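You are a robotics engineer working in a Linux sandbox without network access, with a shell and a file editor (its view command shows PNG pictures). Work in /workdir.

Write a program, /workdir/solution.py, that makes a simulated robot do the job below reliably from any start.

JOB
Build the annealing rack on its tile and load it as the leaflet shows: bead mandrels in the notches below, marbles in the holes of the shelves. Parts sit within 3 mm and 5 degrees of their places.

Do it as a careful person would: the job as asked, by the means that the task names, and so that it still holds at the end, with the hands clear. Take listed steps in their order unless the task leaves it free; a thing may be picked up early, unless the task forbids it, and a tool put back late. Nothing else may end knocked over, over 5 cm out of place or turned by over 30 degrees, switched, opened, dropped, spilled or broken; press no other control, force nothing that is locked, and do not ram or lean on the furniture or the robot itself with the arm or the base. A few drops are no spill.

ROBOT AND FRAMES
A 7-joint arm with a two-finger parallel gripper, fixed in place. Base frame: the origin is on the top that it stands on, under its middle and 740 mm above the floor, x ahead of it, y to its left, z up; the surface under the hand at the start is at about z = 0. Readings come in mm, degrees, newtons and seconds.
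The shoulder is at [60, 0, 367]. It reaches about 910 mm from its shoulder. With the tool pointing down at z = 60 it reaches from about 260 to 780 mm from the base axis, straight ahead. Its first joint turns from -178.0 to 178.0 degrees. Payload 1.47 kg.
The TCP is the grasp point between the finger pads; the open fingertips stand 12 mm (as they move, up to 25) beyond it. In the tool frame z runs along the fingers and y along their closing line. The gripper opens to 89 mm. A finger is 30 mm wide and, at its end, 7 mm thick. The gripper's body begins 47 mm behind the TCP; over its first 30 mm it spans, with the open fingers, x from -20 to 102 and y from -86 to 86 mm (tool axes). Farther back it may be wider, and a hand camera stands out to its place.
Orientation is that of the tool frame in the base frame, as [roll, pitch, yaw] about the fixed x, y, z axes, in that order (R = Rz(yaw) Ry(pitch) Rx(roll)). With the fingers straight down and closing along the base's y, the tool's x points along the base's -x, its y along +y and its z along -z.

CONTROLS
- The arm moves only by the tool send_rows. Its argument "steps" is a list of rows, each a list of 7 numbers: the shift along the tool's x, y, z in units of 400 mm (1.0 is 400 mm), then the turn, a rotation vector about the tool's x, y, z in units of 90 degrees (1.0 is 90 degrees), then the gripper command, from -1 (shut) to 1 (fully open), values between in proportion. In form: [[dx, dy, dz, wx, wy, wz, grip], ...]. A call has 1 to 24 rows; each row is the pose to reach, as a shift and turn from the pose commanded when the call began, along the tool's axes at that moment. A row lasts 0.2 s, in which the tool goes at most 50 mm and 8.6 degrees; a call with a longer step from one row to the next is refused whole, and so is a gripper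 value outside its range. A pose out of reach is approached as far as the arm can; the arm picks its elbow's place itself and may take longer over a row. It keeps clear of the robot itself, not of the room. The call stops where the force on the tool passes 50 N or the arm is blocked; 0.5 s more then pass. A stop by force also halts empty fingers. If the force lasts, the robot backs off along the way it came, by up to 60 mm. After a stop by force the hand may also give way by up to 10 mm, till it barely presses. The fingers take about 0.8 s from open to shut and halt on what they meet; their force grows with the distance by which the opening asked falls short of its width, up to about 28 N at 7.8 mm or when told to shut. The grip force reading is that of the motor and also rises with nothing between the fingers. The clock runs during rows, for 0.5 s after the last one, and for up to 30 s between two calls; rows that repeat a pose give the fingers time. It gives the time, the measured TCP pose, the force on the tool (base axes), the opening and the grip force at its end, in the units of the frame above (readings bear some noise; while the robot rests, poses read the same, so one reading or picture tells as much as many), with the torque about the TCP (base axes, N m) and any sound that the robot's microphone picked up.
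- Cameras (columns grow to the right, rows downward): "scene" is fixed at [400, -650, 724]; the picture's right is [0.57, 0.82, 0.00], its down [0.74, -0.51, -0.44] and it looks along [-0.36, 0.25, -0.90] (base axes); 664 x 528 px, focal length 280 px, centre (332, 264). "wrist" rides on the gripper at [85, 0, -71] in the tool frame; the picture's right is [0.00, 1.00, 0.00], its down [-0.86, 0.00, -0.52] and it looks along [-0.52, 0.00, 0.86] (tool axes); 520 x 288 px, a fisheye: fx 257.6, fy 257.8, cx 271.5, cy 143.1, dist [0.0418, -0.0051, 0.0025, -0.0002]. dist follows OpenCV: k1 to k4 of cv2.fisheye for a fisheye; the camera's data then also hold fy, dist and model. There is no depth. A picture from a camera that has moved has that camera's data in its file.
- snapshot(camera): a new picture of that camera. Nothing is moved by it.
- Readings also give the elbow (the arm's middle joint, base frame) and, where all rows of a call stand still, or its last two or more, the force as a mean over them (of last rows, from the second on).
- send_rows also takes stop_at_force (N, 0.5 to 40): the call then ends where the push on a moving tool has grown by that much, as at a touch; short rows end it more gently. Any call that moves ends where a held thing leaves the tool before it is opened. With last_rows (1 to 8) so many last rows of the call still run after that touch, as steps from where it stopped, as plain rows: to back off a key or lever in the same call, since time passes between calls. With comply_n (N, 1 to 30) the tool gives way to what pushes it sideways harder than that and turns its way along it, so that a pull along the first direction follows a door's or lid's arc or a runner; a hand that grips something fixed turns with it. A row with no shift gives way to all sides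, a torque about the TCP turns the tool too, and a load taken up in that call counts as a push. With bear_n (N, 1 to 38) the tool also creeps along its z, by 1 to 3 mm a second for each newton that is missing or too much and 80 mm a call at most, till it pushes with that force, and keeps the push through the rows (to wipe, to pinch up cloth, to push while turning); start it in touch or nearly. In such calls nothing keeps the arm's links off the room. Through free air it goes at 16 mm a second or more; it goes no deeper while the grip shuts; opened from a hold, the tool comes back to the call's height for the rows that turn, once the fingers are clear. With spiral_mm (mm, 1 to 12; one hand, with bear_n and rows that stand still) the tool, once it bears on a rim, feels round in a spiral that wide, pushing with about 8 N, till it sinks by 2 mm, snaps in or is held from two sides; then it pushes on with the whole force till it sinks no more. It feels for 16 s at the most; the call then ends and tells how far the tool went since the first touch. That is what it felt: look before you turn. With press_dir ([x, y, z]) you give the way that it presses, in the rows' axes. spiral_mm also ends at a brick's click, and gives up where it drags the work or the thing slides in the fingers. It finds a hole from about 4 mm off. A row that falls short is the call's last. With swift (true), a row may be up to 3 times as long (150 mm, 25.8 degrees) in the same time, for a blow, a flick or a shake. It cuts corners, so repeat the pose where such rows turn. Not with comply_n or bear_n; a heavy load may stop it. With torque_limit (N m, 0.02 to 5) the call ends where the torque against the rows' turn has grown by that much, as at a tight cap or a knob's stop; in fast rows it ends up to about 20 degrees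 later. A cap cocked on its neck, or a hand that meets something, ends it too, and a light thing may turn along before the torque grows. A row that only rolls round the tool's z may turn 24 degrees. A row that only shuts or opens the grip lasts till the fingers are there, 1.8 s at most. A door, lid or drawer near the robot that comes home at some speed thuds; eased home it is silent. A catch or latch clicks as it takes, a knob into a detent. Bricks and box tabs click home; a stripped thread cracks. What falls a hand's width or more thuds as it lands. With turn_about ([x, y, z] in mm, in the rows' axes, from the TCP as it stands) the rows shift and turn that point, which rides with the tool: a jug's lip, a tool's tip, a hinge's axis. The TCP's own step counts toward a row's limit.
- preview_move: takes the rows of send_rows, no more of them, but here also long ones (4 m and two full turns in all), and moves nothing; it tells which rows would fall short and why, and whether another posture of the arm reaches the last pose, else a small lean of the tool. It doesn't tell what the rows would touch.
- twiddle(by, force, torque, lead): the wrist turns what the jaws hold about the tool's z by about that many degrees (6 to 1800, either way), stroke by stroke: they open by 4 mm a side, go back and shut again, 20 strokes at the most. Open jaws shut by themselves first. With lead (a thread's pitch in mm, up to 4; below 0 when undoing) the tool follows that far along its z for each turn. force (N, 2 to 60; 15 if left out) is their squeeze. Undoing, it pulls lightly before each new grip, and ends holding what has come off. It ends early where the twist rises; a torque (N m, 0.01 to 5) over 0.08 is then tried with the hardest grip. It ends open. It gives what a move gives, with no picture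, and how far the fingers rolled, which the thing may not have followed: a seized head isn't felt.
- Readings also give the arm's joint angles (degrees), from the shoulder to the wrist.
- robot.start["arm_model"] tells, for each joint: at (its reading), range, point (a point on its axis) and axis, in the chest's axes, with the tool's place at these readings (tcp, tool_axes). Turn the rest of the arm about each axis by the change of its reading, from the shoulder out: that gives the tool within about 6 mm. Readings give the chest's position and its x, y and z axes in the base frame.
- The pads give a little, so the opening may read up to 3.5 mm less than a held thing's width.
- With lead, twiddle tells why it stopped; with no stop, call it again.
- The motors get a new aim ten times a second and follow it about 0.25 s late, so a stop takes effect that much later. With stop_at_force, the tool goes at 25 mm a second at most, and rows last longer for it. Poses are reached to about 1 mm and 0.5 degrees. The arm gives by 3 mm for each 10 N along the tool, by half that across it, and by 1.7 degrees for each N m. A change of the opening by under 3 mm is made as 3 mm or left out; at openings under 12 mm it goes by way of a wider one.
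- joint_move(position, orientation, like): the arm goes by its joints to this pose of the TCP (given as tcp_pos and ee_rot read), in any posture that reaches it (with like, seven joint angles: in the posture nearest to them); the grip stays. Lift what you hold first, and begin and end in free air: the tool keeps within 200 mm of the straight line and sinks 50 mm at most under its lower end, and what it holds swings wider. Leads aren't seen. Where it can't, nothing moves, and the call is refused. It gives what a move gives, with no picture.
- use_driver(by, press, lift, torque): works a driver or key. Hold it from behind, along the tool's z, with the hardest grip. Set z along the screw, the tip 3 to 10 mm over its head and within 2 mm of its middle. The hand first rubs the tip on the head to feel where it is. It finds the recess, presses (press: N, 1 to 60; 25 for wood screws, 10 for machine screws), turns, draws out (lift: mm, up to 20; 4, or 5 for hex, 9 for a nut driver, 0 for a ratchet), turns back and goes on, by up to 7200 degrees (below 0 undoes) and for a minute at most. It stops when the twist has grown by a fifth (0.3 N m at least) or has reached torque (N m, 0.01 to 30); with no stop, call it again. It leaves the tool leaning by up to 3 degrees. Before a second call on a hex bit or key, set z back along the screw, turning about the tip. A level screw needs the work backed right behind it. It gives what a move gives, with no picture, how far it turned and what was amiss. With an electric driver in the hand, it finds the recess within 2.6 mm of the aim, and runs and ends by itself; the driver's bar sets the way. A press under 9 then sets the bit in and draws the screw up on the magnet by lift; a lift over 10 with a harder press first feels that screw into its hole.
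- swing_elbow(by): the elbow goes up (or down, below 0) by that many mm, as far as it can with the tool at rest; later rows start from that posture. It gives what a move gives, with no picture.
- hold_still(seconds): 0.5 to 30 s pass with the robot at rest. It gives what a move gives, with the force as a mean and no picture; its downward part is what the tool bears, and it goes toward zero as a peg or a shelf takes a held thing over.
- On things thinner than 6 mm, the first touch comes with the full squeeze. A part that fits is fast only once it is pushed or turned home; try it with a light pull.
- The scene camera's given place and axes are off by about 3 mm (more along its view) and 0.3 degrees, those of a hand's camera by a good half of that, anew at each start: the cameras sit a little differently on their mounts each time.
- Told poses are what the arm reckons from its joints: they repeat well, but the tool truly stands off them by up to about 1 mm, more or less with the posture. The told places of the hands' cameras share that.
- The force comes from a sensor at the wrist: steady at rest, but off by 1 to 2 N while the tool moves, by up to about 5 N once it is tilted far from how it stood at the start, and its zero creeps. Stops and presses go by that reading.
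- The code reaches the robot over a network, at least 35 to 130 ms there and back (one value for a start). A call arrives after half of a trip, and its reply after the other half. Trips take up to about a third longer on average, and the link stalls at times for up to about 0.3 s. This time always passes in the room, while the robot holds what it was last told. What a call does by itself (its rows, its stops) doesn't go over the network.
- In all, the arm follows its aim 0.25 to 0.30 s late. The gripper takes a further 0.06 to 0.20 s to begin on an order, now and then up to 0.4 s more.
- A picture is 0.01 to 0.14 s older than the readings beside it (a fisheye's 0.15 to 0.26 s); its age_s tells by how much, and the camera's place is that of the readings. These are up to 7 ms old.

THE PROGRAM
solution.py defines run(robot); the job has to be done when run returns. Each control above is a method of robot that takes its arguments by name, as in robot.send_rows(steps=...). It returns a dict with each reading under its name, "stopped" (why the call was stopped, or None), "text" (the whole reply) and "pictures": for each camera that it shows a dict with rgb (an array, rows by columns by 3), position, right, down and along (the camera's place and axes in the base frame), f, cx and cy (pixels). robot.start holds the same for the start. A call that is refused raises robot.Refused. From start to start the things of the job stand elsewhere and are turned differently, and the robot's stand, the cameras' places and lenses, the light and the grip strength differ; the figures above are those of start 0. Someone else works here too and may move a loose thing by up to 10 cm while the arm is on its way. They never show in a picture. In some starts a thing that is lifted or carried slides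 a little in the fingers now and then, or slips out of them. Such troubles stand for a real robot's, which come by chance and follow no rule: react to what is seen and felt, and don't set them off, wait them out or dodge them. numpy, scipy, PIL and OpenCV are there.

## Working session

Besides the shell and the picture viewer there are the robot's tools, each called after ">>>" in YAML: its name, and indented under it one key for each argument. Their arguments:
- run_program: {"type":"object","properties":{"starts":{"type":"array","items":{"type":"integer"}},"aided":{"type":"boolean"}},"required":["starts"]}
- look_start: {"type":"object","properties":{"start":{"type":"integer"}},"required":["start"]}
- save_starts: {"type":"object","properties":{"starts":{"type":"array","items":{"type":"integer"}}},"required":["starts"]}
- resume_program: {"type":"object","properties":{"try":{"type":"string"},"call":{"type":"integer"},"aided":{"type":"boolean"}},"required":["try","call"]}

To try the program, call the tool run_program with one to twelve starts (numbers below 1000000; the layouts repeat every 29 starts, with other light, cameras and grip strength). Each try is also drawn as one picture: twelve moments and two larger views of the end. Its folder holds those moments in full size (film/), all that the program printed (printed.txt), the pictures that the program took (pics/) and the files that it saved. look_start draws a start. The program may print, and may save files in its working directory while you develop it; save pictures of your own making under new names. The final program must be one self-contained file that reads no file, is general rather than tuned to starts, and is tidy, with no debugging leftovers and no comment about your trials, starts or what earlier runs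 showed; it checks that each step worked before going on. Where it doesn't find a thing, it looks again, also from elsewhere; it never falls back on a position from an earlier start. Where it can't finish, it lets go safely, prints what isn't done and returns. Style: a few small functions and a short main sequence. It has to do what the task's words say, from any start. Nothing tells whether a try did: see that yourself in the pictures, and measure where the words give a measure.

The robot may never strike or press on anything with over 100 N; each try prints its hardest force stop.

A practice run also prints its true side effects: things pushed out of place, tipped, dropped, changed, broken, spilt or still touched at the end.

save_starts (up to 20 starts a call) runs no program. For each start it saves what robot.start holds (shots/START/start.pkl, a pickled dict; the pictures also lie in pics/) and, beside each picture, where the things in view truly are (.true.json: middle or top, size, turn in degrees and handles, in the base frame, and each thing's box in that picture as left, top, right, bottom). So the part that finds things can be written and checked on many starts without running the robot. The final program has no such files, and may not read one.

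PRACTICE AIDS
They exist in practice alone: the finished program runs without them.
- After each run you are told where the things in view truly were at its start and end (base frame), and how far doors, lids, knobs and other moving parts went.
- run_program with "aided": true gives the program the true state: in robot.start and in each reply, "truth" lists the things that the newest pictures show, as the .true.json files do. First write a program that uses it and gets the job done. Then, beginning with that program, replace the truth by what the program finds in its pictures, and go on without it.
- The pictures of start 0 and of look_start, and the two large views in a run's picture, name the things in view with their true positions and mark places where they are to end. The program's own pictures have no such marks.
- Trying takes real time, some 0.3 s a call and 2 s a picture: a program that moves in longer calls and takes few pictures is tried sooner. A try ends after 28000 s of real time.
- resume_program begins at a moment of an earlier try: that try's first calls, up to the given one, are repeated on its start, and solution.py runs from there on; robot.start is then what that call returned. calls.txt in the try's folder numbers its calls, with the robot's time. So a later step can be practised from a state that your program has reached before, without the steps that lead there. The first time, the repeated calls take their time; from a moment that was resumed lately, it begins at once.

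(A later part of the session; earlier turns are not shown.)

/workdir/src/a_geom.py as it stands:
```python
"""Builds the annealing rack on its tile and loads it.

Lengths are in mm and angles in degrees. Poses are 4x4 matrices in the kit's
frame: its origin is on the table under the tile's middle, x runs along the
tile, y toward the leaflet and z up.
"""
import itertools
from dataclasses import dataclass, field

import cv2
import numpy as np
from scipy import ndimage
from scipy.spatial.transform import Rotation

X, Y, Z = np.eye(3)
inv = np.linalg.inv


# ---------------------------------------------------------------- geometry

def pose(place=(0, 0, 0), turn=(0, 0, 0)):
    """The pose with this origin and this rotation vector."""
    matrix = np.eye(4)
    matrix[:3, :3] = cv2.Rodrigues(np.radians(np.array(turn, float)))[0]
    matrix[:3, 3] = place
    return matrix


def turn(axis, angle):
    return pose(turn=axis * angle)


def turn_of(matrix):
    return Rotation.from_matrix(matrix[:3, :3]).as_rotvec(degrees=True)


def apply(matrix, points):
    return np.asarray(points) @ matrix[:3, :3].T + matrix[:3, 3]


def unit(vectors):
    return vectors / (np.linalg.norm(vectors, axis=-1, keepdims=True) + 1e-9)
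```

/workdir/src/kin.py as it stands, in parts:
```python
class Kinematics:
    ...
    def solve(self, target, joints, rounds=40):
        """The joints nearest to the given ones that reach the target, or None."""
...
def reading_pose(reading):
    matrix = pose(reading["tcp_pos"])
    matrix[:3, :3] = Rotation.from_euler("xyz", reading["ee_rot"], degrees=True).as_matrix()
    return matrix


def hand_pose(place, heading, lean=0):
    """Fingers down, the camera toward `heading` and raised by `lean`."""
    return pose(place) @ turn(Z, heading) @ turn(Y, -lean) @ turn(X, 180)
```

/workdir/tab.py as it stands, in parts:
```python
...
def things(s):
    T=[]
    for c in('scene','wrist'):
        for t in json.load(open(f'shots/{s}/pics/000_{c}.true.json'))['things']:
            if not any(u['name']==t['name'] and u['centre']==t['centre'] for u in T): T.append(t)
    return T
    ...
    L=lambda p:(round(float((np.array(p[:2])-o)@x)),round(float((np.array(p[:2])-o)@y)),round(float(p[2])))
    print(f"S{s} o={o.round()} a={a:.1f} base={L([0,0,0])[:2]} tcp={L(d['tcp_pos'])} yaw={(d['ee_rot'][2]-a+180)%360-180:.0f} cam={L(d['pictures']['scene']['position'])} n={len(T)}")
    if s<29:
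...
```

View /workdir/v/a.png

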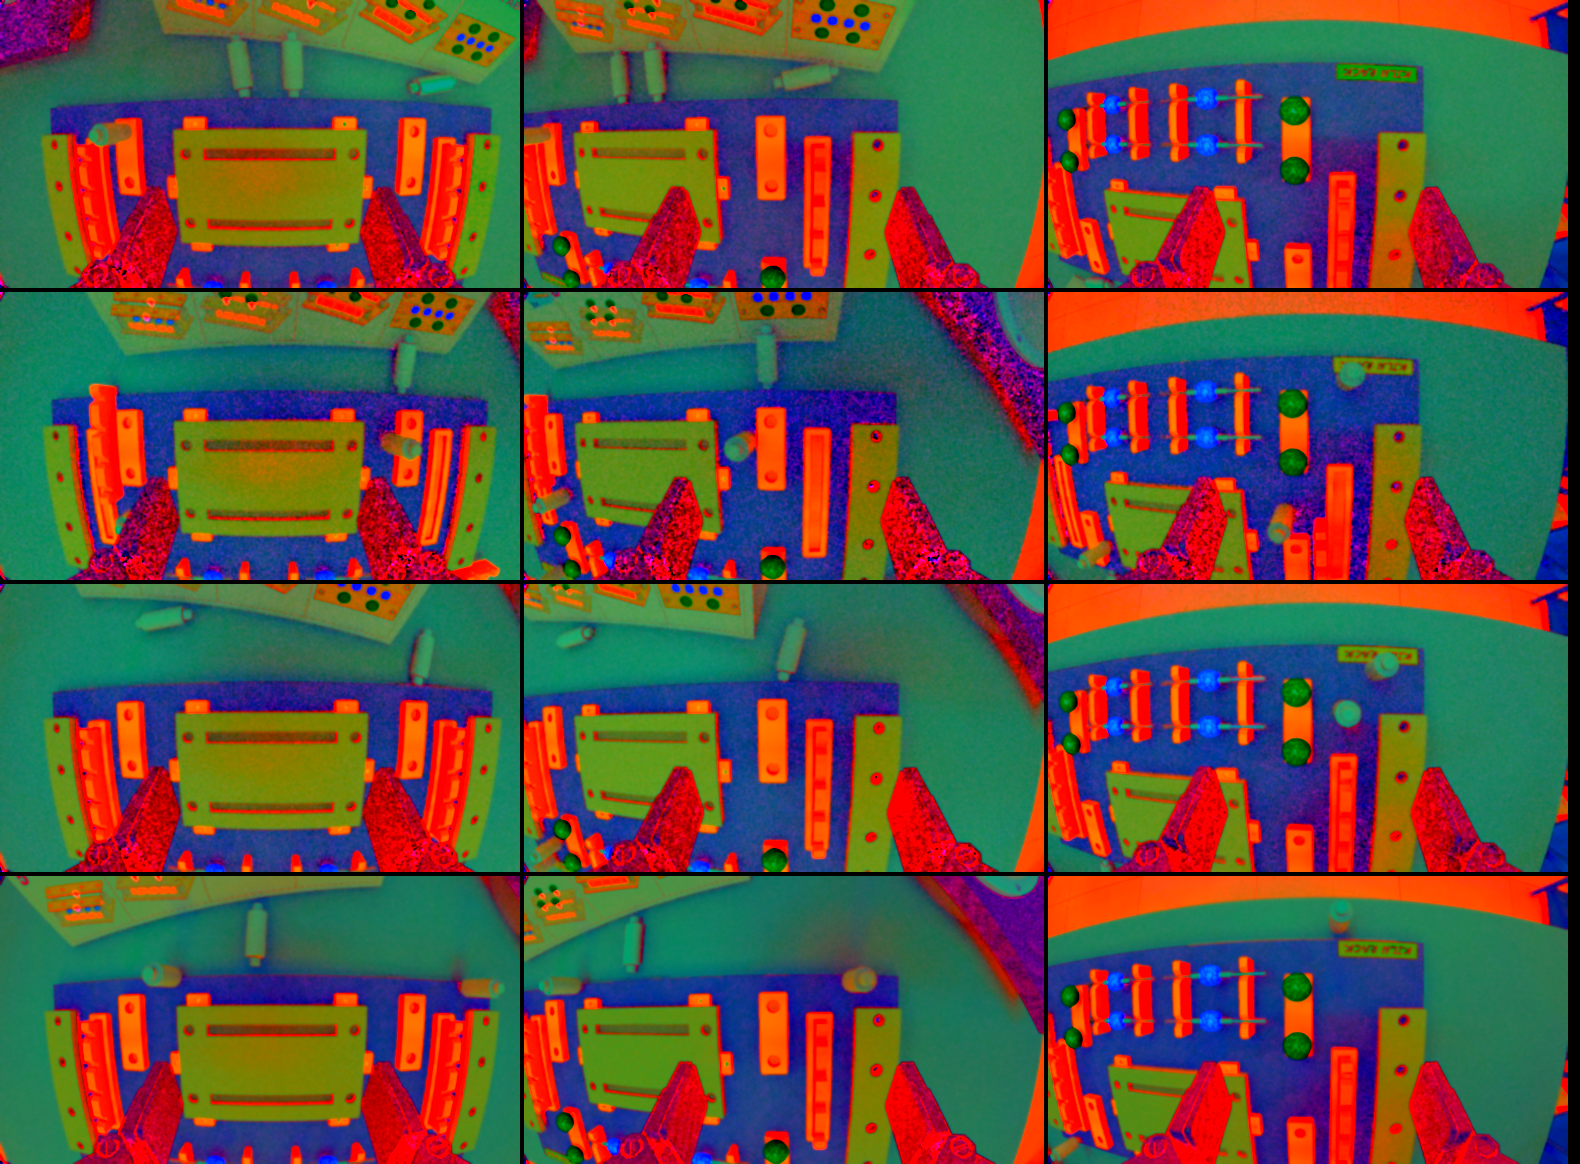

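```bash
cd /workdir
cat >> src/a_geom.py <<'E'


def angle_between(a, b):
    return np.degrees(np.arccos(np.clip(unit(a) @ unit(b), -1, 1)))


def spread(poses, points):
    """The points as carried by each of many poses: (poses, points, 3)."""
    return points @ poses[:, :3, :3].transpose(0, 2, 1) + poses[:, None, :3, 3]


def grid(*ranges):
    return np.stack(np.meshgrid(*ranges, indexing="ij"), -1).reshape(-1, len(ranges))


class Body:
    """A union of solids, each (frame, half sizes, radius about z, radius all round)."""

    def __init__(self, solids=()):
        self.solids = list(solids)

    def __add__(self, other):
        return Body(self.solids + other.solids)

    def at(self, frame):
        return Body((frame @ solid[0], *solid[1:]) for solid in self.solids)

    def distance(self, points, far=40.0):
        """Signed distance of the points from the body, capped at `far`."""
        flat = np.reshape(points, (-1, 3))
        nearest = np.full(len(flat), far)
        low, high = flat.min(0, initial=np.inf) - far, flat.max(0, initial=-np.inf) + far
        for frame, half, corner, ball in self.solids:
            extent = np.abs(frame[:3, :3]) @ half
            if (frame[:3, 3] + extent < low).any() or (frame[:3, 3] - extent > high).any():
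                continue
            x, y, z = (np.abs((flat - frame[:3, 3]) @ frame[:3, :3]) - half + ball).T
            side = outside(x + corner, y + corner) - corner
            nearest = np.minimum(nearest, outside(side, z) - ball)
        return nearest.reshape(np.shape(points)[:-1])

    def skin(self, step):
        """Points on or just under the surface of each solid, about `step` apart."""
        points = []
        for solid in self.solids:
            frame, half = solid[:2]
            inner = apply(frame, grid(*(np.linspace(-h, h, int(np.ceil(2 * h / step)) + 1) for h in half)))
            depth = Body([solid]).distance(inner)
            points.append(inner[(depth < 0.5) & (depth > -0.5 - step * any(solid[2:]))])
        return np.vstack(points)


def outside(a, b):
    """Signed distance from the quarter plane where a and b are both negative."""
    return np.sqrt(np.maximum(a, 0) ** 2 + np.maximum(b, 0) ** 2) + np.minimum(np.maximum(a, b), 0)


def box(xs, ys, zs):
    ends = np.array([xs, ys, zs], float)
    return Body([(pose(ends.mean(1)), np.ptp(ends, axis=1) / 2, 0, 0)])


def rod(radius, zs, x=0, y=0):
    return Body([(pose((x, y, np.mean(zs))), np.array([radius, radius, np.ptp(zs) / 2]), radius, 0)])


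def ball(radius):
    return Body([(pose(), np.full(3, float(radius)), 0, radius)])


def union(bodies):
    return sum(bodies, Body())


# An outline is an array of samples, each five vectors: a point, the tangent,
# the normals of the two faces that meet there, and (radius, 0, 0). A sample
# with a radius lies on the axis of a round surface and stands for its contour.

def rims(corners, zs, step=8, sharp=True):
    """The edges of a prism. Clockwise corners make it a hole."""
    starts = np.c_[corners, np.zeros(len(corners))]
    sides = np.roll(starts, -1, 0) - starts
    normals = np.cross(unit(sides), Z)
    samples = []
    for start, side, normal, before in zip(starts, sides, normals, np.roll(normals, 1, 0)):
        count = max(1, round(np.linalg.norm(side) / step))
        for share, (z, face) in itertools.product((np.arange(count) + 0.5) / count, zip(zs[::-1], (Z, -Z))):
            samples.append([start + share * side + z * Z, unit(side), normal, face, 0 * X])
        if sharp and len(zs) == 2:
            samples.append([start + np.mean(zs) * Z, Z, normal, before, 0 * X])
    return np.array(samples)


def oblong(half_x, half_y, x=0, y=0):
    return np.array([(-1, -1), (1, -1), (1, 1), (-1, 1)]) * (half_x, half_y) + (x, y)


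def circle(radius, x=0, y=0, count=16):
    angles = np.arange(count) * 2 * np.pi / count
    return np.c_[np.cos(angles), np.sin(angles)] * radius / np.cos(np.pi / count) + (x, y)


def hole_rims(radius, places, zs):
    return np.vstack([rims(circle(radius, *place)[::-1], zs, sharp=False) for place in places])


def flanks(radius, zs):
    """The two contour lines of a rod along z."""
    return np.array([[z * Z, side * Z, 0 * X, 0 * X, radius * X] for z in zs for side in (1, -1)])


def globe(radius):
    return np.array([[0 * X, unit(way), 0 * X, 0 * X, radius * X] for way in grid(*[(-1., 0., 1.)] * 3) if way.any()])


def contour(outline, eyes):
    """The outline's points as seen from each eye, and which of them face it."""
    points, tangents, normals, others, radii = outline.transpose(1, 0, 2)
    rays = unit(points - eyes[:, None])
    across = np.cross(tangents, rays)
    facing = np.minimum((rays * normals).sum(-1), (rays * others).sum(-1)) < -0.05
    rounded = (radii[:, 0] > 0) & (np.linalg.norm(across, axis=-1) > 0.2)
    return points + radii[:, :1] * unit(across), facing | rounded
E
cat > src/b_kit.py <<'E'


# ---------------------------------------------------------------- the kit

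SIDES = (-1, 1)
MAT_TOP, TILE_TOP = 14, 30
TILE_HOLES = [(x, y) for y in (40, -40) for x in (-91, 91)]
NOTCHES = (-54, -18, 18, 54)

TABLE = box((-900, 900), (-500, 900), (-50, 0))
MAT = box((-310, 310), (-220, 100), (0, MAT_TOP))
TILE = box((-104, 104), (-66, 66), (MAT_TOP, TILE_TOP))
HOLDERS = union(
    body for s in SIDES for body in (
        box((s * 152, s * 180), (-9, 79), (MAT_TOP, 28)),
        box((s * 152, s * 180), (-179, -91), (MAT_TOP, 25)),
        box((s * 203.5, s * 228.5), (-96.5, 56.5), (MAT_TOP, 25)),
        box((s * 258, s * 298), (-120, 40), (MAT_TOP, 26)),
        box((s * 24, s * 32), (-197, -113), (MAT_TOP, 39)),
        box((s * 108, s * 116), (-197, -113), (MAT_TOP, 39)),
        box((s * 104, s * 117), (-12, 12), (MAT_TOP, 24)),
        box((s * 70, s * 94), (-79, 79), (MAT_TOP, 24))))
FIXTURES = TABLE + MAT + TILE + HOLDERS
ROBOT_STAND = (box((-138, 138), (-136, 218), (55, 100)) + rod(110, (0, 55))
               + rod(68, (100, 430), 60) + rod(45, (100, 1200), -110, 170))

TILE_OUTLINE = np.vstack(
    [rims(oblong(104, 66), [TILE_TOP], 6), hole_rims(6.5, TILE_HOLES, [TILE_TOP])]
    + [rims(oblong(70.7, 6.6, 0, s * 40)[::-1], [TILE_TOP], 5) for s in SIDES])
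KIT_OUTLINE = np.vstack(
    [TILE_OUTLINE, rims(oblong(310, 160, 0, -60), [MAT_TOP], 16)]
    + [rims(oblong(14, 44, s * 166, 35), [28]) for s in SIDES]
    + [hole_rims(6.6, [(s * 166, 5), (s * 166, 65)], [28]) for s in SIDES])


@dataclass(eq=False)
class Kind:
    """A kind of thing: its shape and colour, and how it can lie and be held."""
    name: str
    body: Body
    outline: np.ndarray
    core: np.ndarray          # points that show the thing's own colour
    colour: tuple             # ranges of brightness, red, blue and red + blue
    postures: list            # turns in which it is searched for
    symmetries: list = field(default_factory=lambda: [pose()])
    grips: list = field(default_factory=list)
    homes: list = field(default_factory=list)


@dataclass(eq=False)
class Grip:
    hand: np.ndarray          # the hand's pose in the part's frame
    width: float
    cost: float


def tip_reach(gap):
    """How far the fingertips stand beyond the TCP at this opening."""
    return np.interp(gap, (22, 35, 50, 70, 89), (25.3, 24.7, 22.9, 18.8, 12.4))


def grip(frame, width, lean, depth, cost=0.0):
    """Fingers closing along the frame's y, their tips `depth` past its origin."""
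    hand = frame @ hand_pose((0, 0, 0), 0, lean) @ pose((0, 0, depth - tip_reach(width)))
    return Grip(hand, width, cost)


def corner_depth(lean, below):
    """The depth at which a leaning finger's lowest corner is `below` the grip point."""
    return (below - 15 * abs(np.sin(np.radians(lean)))) / np.cos(np.radians(lean))


def spins(axis, step, end=360):
    return [turn(axis, angle) for angle in np.arange(0, end, step)]


def products(*groups):
    return [np.linalg.multi_dot([pose(), *turns]) for turns in itertools.product(*groups)]


def rest_profile():
    corners = [(-70, -18), (70, -18), (70, 18)]
    for x in NOTCHES[::-1]:
        corners += [(x + 7, 18), (x + 2.7, 13.5), (x + 2.7, 6), (x - 2.7, 6), (x - 2.7, 13.5), (x - 7, 18)]
    return np.array(corners + [(-70, 18)])


UPRIGHT = turn(X, 90)         # a rest's y, which points to its notches, turned up
LYING = turn(Y, 90)           # a rod's z turned level
ROUND = products(spins(Z, 15), spins(X, 180))
LEANS = (0, 15, -15, 30, -30, 45, -45)

REST = Kind(
    "rest",
    box((-70, 70), (-18, 6), (-6, 6)) + union(
        box(xs, (6, 18), (-6, 6)) for xs in ((-70, -60), (-48, -24), (-12, 12), (24, 48), (60, 70))),
    rims(rest_profile(), (-6, 6)),
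    grid(np.linspace(-64, 64, 5), (-2, 13), [0]) + grid([0, -4, 0, 4, 0], [0, 0], [0]),
    ((-1.6, 1), (0.36, 0.9), (-0.55, -0.12), (0.06, 0.6)),
    products(spins(Z, 6), [turn(X, roll) for roll in (0, 35, 90)]) + products(spins(Z, 15), [LYING]),
    spins(Y, 180),
    [grip(pose((x, 9, 0)) @ inv(UPRIGHT), 12, lean, corner_depth(lean, below), abs(x) / 25 + (10 - below) / 3)
     for x in (0, 36, -36) for lean in LEANS for below in (10, 6)]
    + [grip(turn(Y, side), 36, lean, corner_depth(lean, 4.5), 1) for side in (0, 180) for lean in LEANS],
    [pose((s * 216, -20, 35)) @ turn(Z, 90) @ UPRIGHT for s in SIDES])

MANDREL = Kind(
    "mandrel",
    ball(11) + rod(2, (-62, 62)),
    np.vstack([flanks(10.9, (-3, 0, 3)), flanks(2.8, (-21, -17, 17, 21)),
               flanks(2, [s * z for s in SIDES for z in range(28, 62, 4)]),
               rims(circle(2, count=4), (-62, 62), sharp=False), globe(11.6)]),
    grid((-5, 5), (-5, 5), (-5, 5)),
    ((-1.2, 1), (-0.8, -0.1), (0.24, 1.5), (0.1, 1)),
    products(spins(Z, 6, 180), [LYING]),
    ROUND,
    [grip(inv(LYING), 21, lean, 8) for lean in LEANS],
    [pose((s * 70, y, 33)) @ LYING for s in SIDES for y in (-130, -180)])

POST = Kind(
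    "post",
    rod(11, (-26, 26)) + rod(6, (-36, 36)),
    np.vstack([flanks(11, np.linspace(-23, 23, 10)), flanks(6, (-33, -30, 30, 33)),
               rims(circle(11), (-26, 26), sharp=False), rims(circle(6, count=10), (-36, 36), sharp=False)]),
    np.vstack([grid((-4, 4), (-4, 4), (-20, 0, 20)), [(0, 0, -31), (0, 0, 31)]]),
    ((-0.62, 1), (-0.085, 0.12), (-0.07, 0.14), (0.02, 0.11)),
    [pose()] + products(spins(Z, 12, 180), [LYING]) + products(spins(Z, 20), [turn(Y, 68), turn(Y, 42)]),
    ROUND,
    [grip(pose((0, 0, 12)), 22, lean, 11) for lean in (0, 15, -15, 30, -30)]
    + [grip(pose((0, 0, z)), 22, lean, corner_depth(90 - abs(lean), 9), 1 + abs(z - 8) / 10)
       for z in (8, 0, 16) for lean in (-45, -35, -55, 45, 55, 65)]
    + [grip(inv(LYING), 22, lean, corner_depth(lean, 8.5), 1) for lean in LEANS[:5]]
    + [grip(UPRIGHT, 72, lean, corner_depth(lean, 7), 3) for lean in LEANS[:5]],
    [pose((s * 166, y, 54)) for s in SIDES for y in (5, 65)])

SHELF = Kind(
    "shelf",
    box((-103, 103), (-25, 25), (-6, 6)),
    np.vstack([rims(oblong(103, 25), (-6, 6)), hole_rims(6.6, [(-91, 0), (91, 0)], (-6, 6)),
               hole_rims(7.3, [(-36, 0), (36, 0)], (-6, 6))]),
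    grid(np.linspace(-95, 95, 5), (-17, 17), [4]),
    ((-0.6, 1), (-0.04, 0.1), (-0.1, 0.045), (-0.045, 0.03)),
    spins(Z, 4, 180),
    products(spins(Z, 180), spins(X, 180)),
    [grip(pose((x, 0, 0)), 50, lean, corner_depth(lean, 9), abs(x) / 15)
     for x in (0, 20, -20, 40, -40) for lean in LEANS],
    [pose((s * 278, -40, 32)) @ turn(Z, 90) for s in SIDES])

MARBLE = Kind(
    "marble",
    ball(14),
    globe(14),
    grid((-6, 6), (-6, 6), (-6, 6)),
    ((-1.2, 1), (-1.5, -0.15), (-0.35, 0.1), (-2, -0.14)),
    [pose()],
    products(spins(Z, 15), [turn(Y, lean) for lean in LEANS]),
    [grip(pose(), 28, 0, depth, 8 - depth) for depth in (8, 5)],
    [pose((s * 166, y, 37)) for s in SIDES for y in (-105, -165)])

LEAFLET_SIZE, LEAFLET_SLOPE = (432, 300), 57
LEAFLET = Kind(
    "leaflet",
    box((-216, 216), (0, 300), (-90, 0)),
    rims(oblong(216, 150, 0, 150), [0], 10),
    np.vstack([grid(np.linspace(-210, 210, 15), [4], [0]), grid((-212, 212), (20, 50, 80), [0])]),
    ((-0.4, 1), (-0.04, 0.06), (-0.02, 0.1), (0.02, 0.11)),
    [turn(Z, yaw) @ turn(X, LEAFLET_SLOPE) for yaw in range(-30, 31, 2)])

PARTS = (REST, MANDREL, POST, SHELF, MARBLE)


def hand_body(gap):
    """The fingers and the rest of the hand at this opening, in the tool's frame."""
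    inner, tip = gap / 2, tip_reach(gap)
    fingers = union(
        body for s in SIDES for body in (
            box((-15, 15), (s * inner, s * (inner + 7)), (tip - 7, tip)),
            box((-15, 15), (s * inner, s * (inner + 10)), (tip - 16, tip - 7)),
            box((-15, 15), (s * inner, s * (inner + 13)), (tip - 42, tip - 16))))
    links = union(
        body for s in SIDES for body in (
            box((-17, 17), (s * inner, s * (inner + 22)), (tip - 56, tip - 40)),
            box((-17, 17), (s * inner, s * (inner + 37)), (tip - 70, tip - 54)),
            box((-17, 17), (s * inner, s * (55 + 0.36 * gap)), (tip - 95, tip - 66))))
    housing = (box((-22, 22), (-54, 54), (-80, -47)) + box((-38, 38), (-52, 52), (-150, -80))
               + box((-62, -38), (-18, 18), (-128, -85)) + rod(44, (-260, -150))
               + box((38, 95), (-7, 7), (-140, -95))
               + box((-15, 15), (-15, 15), (-30, 1)).at(pose((85, 0, -71)) @ turn(Y, -31)))
    return fingers, links + housing
E
cat > src/c_vision.py <<'E'


# ---------------------------------------------------------------- vision

def camera_pose(picture):
    matrix = pose(picture["position"])
    axes = np.transpose([picture[key] for key in ("right", "down", "along")])
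    matrix[:3, :3] = Rotation.from_matrix(axes).as_matrix()
    return matrix


def tones_of(rgb):
    """Log brightness, and log ratios of red and of blue to green."""
    red, green, blue = cv2.split(np.log(cv2.GaussianBlur(rgb.astype(np.float32), (0, 0), 1.0) + 2))
    return np.dstack([green - np.percentile(green, 85), red - green, blue - green])


class View:
    """A picture with its camera's pose and whatever of the hand it shows."""

    def __init__(self, picture, camera, hand=Body(), white=(0, 0, 0)):
        self.picture, self.camera, self.hand = picture, camera, hand
        self.smooth = cv2.GaussianBlur(picture["rgb"].astype(np.float32), (0, 0), 0.7)
        self.tones = tones_of(picture["rgb"]) - np.float32(white)
        self.clear = np.zeros(self.smooth.shape[:2], np.uint8)
        self.clear[3:-3, 8:-8] = 1
        for solid in hand.solids:
            hull = cv2.convexHull(self.project(Body([solid]).skin(15)).astype(np.int32))
            cv2.fillConvexPoly(self.clear, hull, 0)
        self.maps = {}

    @property
    def eye(self):
        return self.camera[:3, 3]

    def project(self, points, camera=None):
        lens, camera = self.picture, self.camera if camera is None else camera
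        local = (points - camera[:3, 3]) @ camera[:3, :3]
        radius = np.hypot(local[..., 0], local[..., 1]) + 1e-9
        angle = np.minimum(np.arctan2(radius, local[..., 2]), 1.5)
        if lens.get("model") == "fisheye":
            bent = angle * np.polyval([*lens["dist"][::-1], 1], angle * angle)
        else:
            bent = np.tan(angle)
        focal = (lens["f"], lens.get("fy", lens["f"]))
        return local[..., :2] * (bent / radius)[..., None] * focal + (lens["cx"], lens["cy"])

    def index(self, pixels):
        """Row and column of each pixel; all outside fall on the border."""
        rows, columns = self.clear.shape
        whole = np.rint(pixels).astype(int)
        return whole[..., 1].clip(0, rows - 1), whole[..., 0].clip(0, columns - 1)

    def colour_map(self, kind):
        """How well each pixel has the kind's colour, from 0 to 1."""
        if kind not in self.maps:
            light, red, blue = cv2.split(self.tones)
            margins = [np.minimum(tone - low, high - tone) / soft for tone, (low, high), soft in
                       zip((light, red, blue, red + blue), kind.colour, (0.2, 0.03, 0.03, 0.02))]
            self.maps[kind] = np.clip(np.min(margins, 0) + 0.5, 0, 1)
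        return self.maps[kind]

    def edge_map(self):
        """For eight directions, how surely an edge runs that way near each pixel."""
        if "edges" not in self.maps:
            dy, dx = np.gradient(cv2.GaussianBlur(self.smooth, (0, 0), 0.6), axis=(0, 1))
            total = (dx * dx + dy * dy).sum(-1)
            layers = []
            for angle in np.arange(8) * np.pi / 8:
                across = ((dy * np.cos(angle) - dx * np.sin(angle)) ** 2).sum(-1)
                sure = (across / (total + 1e-3)) ** 3 * across / (across + 25)
                layers.append(cv2.GaussianBlur(cv2.dilate(sure, np.ones((2, 2))), (0, 0), 1.0))
            self.maps["edges"] = np.dstack(layers)
        return self.maps["edges"]

    def sees(self, points, own, others):
        """Which points are in the picture and hidden neither by their own body nor by others."""
        steps = np.array([1.5, 3, 5, 8, 12, 16, 21, 27, 34, 42, 50, 60, 70, 82, 95])
        rays = points[:, None] + unit(self.eye - points)[:, None] * steps[:, None]
        rows, columns = self.clear.shape
        pixels = self.project(points)
        return ((pixels > (8, 3)).all(1) & (pixels < (columns - 9, rows - 4)).all(1)
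                & (own.distance(rays, 2) > -0.3).all(1)
                & ((others + self.hand).distance(rays, 2) > np.minimum(steps / 8 - 0.5, 1.2)).all(1))

    def match(self, outline, frame, own, others, reach):
        """Finds the edge near each visible outline point, up to `reach` pixels off.

        Gives the points (in their own frame), the normals in the picture, the
        pixels found and a weight that is near 0 where there is no edge."""
        points, facing = (a[0] for a in contour(outline, apply(inv(frame), self.eye)[None]))
        facing[facing] = self.sees(apply(frame, points[facing]), own.at(frame), others)
        points, tangents = points[facing], outline[facing, 1]
        pixels = self.project(apply(frame, points))
        normals = unit(self.project(apply(frame, points + 0.2 * tangents)) - pixels)[:, ::-1] * (1, -1)
        if not len(points):
            return points, normals, pixels, np.zeros(0)
        offsets = np.arange(-reach - 1, reach + 1.01, 0.5)
        lines = pixels[:, None] + normals[:, None] * offsets[:, None]
        along = normals[:, None, ::-1] * (1, -1)
        strips = [cv2.remap(self.smooth, np.float32(lines + s * along), None, cv2.INTER_CUBIC) for s in (-1, 0, 1)]
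        profile = np.mean(strips, 0)
        slope = np.linalg.norm(profile[:, 2:] - profile[:, :-2], axis=-1)
        left, middle, right = slope[:, :-2], slope[:, 1:-1], slope[:, 2:]
        offsets = offsets[2:-2] + 0.25 * (left - right) / np.minimum(left - 2 * middle + right, -1e-6)
        sure = np.where((middle >= left) & (middle > right), middle ** 2 / (middle ** 2 + 30), 0)
        best = np.argmax(sure * middle ** 0.25 / (1 + (offsets / reach) ** 2), axis=1)
        chosen = np.arange(len(points)), best
        found = pixels + normals * np.clip(offsets[chosen], -reach, reach)[:, None]
        return points, normals, found, sure[chosen]


def adjust(misses, weights, values, slack, scale):
    """Robust least squares on `misses(values)`, each value held near 0 by its slack."""
    for _ in range(4):
        miss = misses(values)
        slopes = np.transpose([(misses(values + 0.01 * step) - miss) / 0.01 for step in np.eye(len(values))])
        weighted = slopes.T * weights / (1 + (miss / scale) ** 2) ** 2 / max(scale, 1.0) ** 2
        values = values - np.linalg.solve(weighted @ slopes + np.diag(slack ** -2.0),
                                          weighted @ miss + values / slack ** 2)
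    return values


def fit(outline, own, guess, views, others, slack, reaches=(6, 4, 2.5, 1.5)):
    """Moves an outline onto the edges in the views; gives its pose and the share that matched.

    `slack` tells how far it may shift along, and turn about, its own axes."""
    values, slack = np.zeros(6), np.array(slack, float)
    for reach in reaches:
        frame = guess @ pose(values[:3], values[3:])
        matches = [view.match(outline, frame, own, others, reach) for view in views]
        weights = np.concatenate([match[3] for match in matches])

        def misses(values):
            frame = guess @ pose(values[:3], values[3:])
            return np.concatenate([((view.project(apply(frame, points)) - found) * normals).sum(1)
                                   for view, (points, normals, found, _) in zip(views, matches)])

        values = adjust(misses, weights, values, slack, reach / 2)
    share = (weights * np.exp(-misses(values) ** 2 / 1.5)).sum() / (len(weights) + 4)
    return guess @ pose(values[:3], values[3:]), share


def colour_share(kind, poses, views):
    """For each pose, how much of the thing's core has its colour in the views."""
    points = spread(poses, kind.core)
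    hits, seen = 0, 0.5
    for view in views:
        index = view.index(view.project(points))
        hits = hits + (view.colour_map(kind)[index] * view.clear[index]).sum(1)
        seen = seen + view.clear[index].sum(1)
    return hits / seen


def likeness(kind, poses, views):
    """For each pose, how well colour and edges in the views agree with it."""
    outline = kind.outline[::1 + len(kind.outline) // 100]
    turns = poses[:, :3, :3].transpose(0, 2, 1)
    tangents = outline[:, 1] @ turns
    hits, seen = 0, 10
    for view in views:
        points, facing = contour(outline, (turns @ (view.eye - poses[:, :3, 3])[..., None])[..., 0])
        points = points @ turns + poses[:, None, :3, 3]
        pixels = view.project(points)
        way = view.project(points + tangents) - pixels
        direction = np.rint(np.arctan2(way[..., 1], way[..., 0]) * 8 / np.pi).astype(int) % 8
        index = view.index(pixels)
        facing = facing * view.clear[index]
        hits = hits + (view.edge_map()[(*index, direction)] * facing).sum(1)
        seen = seen + facing.sum(1)
    return hits / seen * colour_share(kind, poses, views)


def climb(kind, start, views, free=np.ones(6)):
    """Improves a rough pose by trying ever smaller changes."""
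    random = np.random.default_rng(0)
    swing = 400 / max(np.abs(kind.outline[:, 0]).max(), 30)
    for size in (1, 1, 0.6, 0.6, 0.35, 0.2):
        steps = random.normal(size=(100, 6)) * (random.random((100, 6)) < 0.6) * size * free
        steps[0] = 0
        poses = np.tile(start, (len(steps), 1, 1))
        poses[:, :3, :3] = Rotation.from_rotvec(steps[:, 3:] * swing, degrees=True).as_matrix() @ start[:3, :3]
        poses[:, :3, 3] += steps[:, :3] * (3, 3, 5)
        scores = likeness(kind, poses, views)
        start = poses[scores.argmax()]
    return start, scores.max()


def distinct(poses, scores, count, apart):
    """The best poses that are at least `apart` from each other."""
    chosen = []
    while len(chosen) < count and scores.max(initial=0) > 0:
        chosen.append(poses[scores.argmax()])
        scores = np.where(np.linalg.norm(poses[:, :3, 3] - chosen[-1][:3, 3], axis=1) < apart, 0, scores)
    return chosen


def best_of(kind, poses, views, count, apart):
    """Sifts many poses by colour first and then by edges."""
    def in_batches(measure, poses):
        return np.concatenate([np.zeros(0)] + [measure(kind, poses[i:i + 1000], views)
                                               for i in range(0, len(poses), 1000)])
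    colours = in_batches(colour_share, poses)
    poses = poses[colours > max(0.3, 0.65 * colours.max(initial=0))]
    return distinct(poses, in_batches(likeness, poses), count, apart)


def candidates(kind, views, ground):
    """Rough poses where a thing of this kind may lie on the ground."""
    step, low = 4, np.array([-520, -400])
    heights = np.zeros((260, 190))
    tops = ground.skin(3)
    cells = np.rint((tops[:, :2] - low) / step).astype(int).clip(0, np.array(heights.shape) - 1)
    np.maximum.at(heights, tuple(cells.T), tops[:, 2])

    def height(places):
        cells = np.rint((places[..., :2] - low) / step).astype(int)
        return heights[cells[..., 0], cells[..., 1]]

    places = grid(np.arange(-400, 401, step), np.arange(-290, 241, step), [0.0])
    columns = places[:, None] + (height(places)[:, None] + np.arange(2, 45, 8))[..., None] * Z
    hits, seen = 0, 0.3
    for view in views:
        index = view.index(view.project(columns))
        busy = cv2.dilate(view.edge_map().max(-1), np.ones((17, 17))) > 0.35
        hits = hits + (cv2.blur(view.colour_map(kind), (5, 5)) * busy * view.clear)[index]
        seen = seen + view.clear[index]
    places = places[(hits / seen).max(1) > 0.5]
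    skin, poses = kind.body.skin(8), []
    for posture in kind.postures:
        points = apply(posture, skin)
        points = points[np.argsort(points[:, 2])[:len(points) // 2:1 + len(points) // 60]]
        batch = np.tile(posture, (len(places), 1, 1))
        batch[:, :3, 3] = places + (height(places[:, None] + points) - points[:, 2]).max(1)[:, None] * Z
        poses.append(batch)
    return best_of(kind, np.concatenate(poses), views, 14, 14)


def kit_in(views):
    """The kit's rough pose in the base frame, by its pattern of colours, and how well that matched."""
    step = 5
    span = np.arange(-1100, 1101, step)
    floor = grid(span, span, [22.0])
    layers = [(MAT, (-0.8, -0.06, 0.16)), (HOLDERS, (-0.3, 0.2, -0.28)), (TILE, (0, 0, 0))]
    layers += [(kind.body.at(home), tone) for kind, tone in
               ((SHELF, (0, 0, 0)), (MARBLE, (0, -0.35, 0)), (MANDREL, (0, -0.2, 0.5))) for home in kind.homes]
    near = np.arange(-400, 401, step)
    pattern = np.tile(np.float32([0, -0.06, 0.11]), (len(near), len(near), 1))
    for body, tone in layers:
        covered = body.distance(grid(near, near, (12, 22, 32))).reshape(len(near), len(near), 3).min(-1) < 1
        pattern[covered] = tone

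    def contrast(tones):
        tones = np.float32(tones * (1, 2, 2))
        return np.clip(cv2.GaussianBlur(tones, (0, 0), 1.5) - cv2.GaussianBlur(tones, (0, 0), 10), -0.4, 0.4)

    scene = 0
    for view in views:
        index = view.index(view.project(floor).reshape(len(span), len(span), 2))
        scene = scene + contrast(np.maximum(view.tones[index], (-1.2, -1, -1))) * view.clear[index][..., None]
    scene = np.float32(scene + np.random.default_rng(0).normal(0, 0.02, scene.shape))
    best, middle = (-1, None), len(near) // 2
    for yaw in np.arange(0, 360, 2.5):
        turned = cv2.warpAffine(contrast(pattern), cv2.getRotationMatrix2D((middle, middle), yaw, 1), pattern.shape[:2])
        _, score, _, (column, row) = cv2.minMaxLoc(cv2.matchTemplate(scene, turned, cv2.TM_CCORR_NORMED))
        if score > best[0]:
            best = score, pose((span[row + middle], span[column + middle], 0), Z * yaw)
    return best[::-1]
E
cat > t_kit.py <<'E'
for f in ('a_geom','b_kit','c_vision','kin'): exec(open(f'src/{f}.py').read())
import pickle,time
from tab import things,frame
for s in range(35):
    d=pickle.load(open(f'shots/{s}/start.pkl','rb')); o,x,y=frame(things(s)); t=time.time()
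    P=d['pictures']; V=[View(P['scene'],camera_pose(P['scene'])),View(P['wrist'],camera_pose(P['wrist']),hand_body(89)[0].at(reading_pose(d)))]
    out=[]
    for v in (V[:1],V):
        K,sc=kit_in(v); out.append(f"{sc:.2f} {np.linalg.norm(K[:2,3]-o):.0f}mm {angle_between(K[:2,0],x):.1f}")
    print(s,*out,sep=' | ',end=f' {time.time()-t:.1f}s\n' if s%2 else '      ')
E
python3 t_kit.py
```

```text
Traceback (most recent call last):
  File "/workdir/t_kit.py", line 1, in <module>
    for f in ('a_geom','b_kit','c_vision','kin'): exec(open(f'src/{f}.py').read())
                                                  ~~~~^^^^^^^^^^^^^^^^^^^^^^^^^^^^
  File "<string>", line 102, in <module>
  File "<string>", line 64, in grip
NameError: name 'hand_pose' is not defined
```

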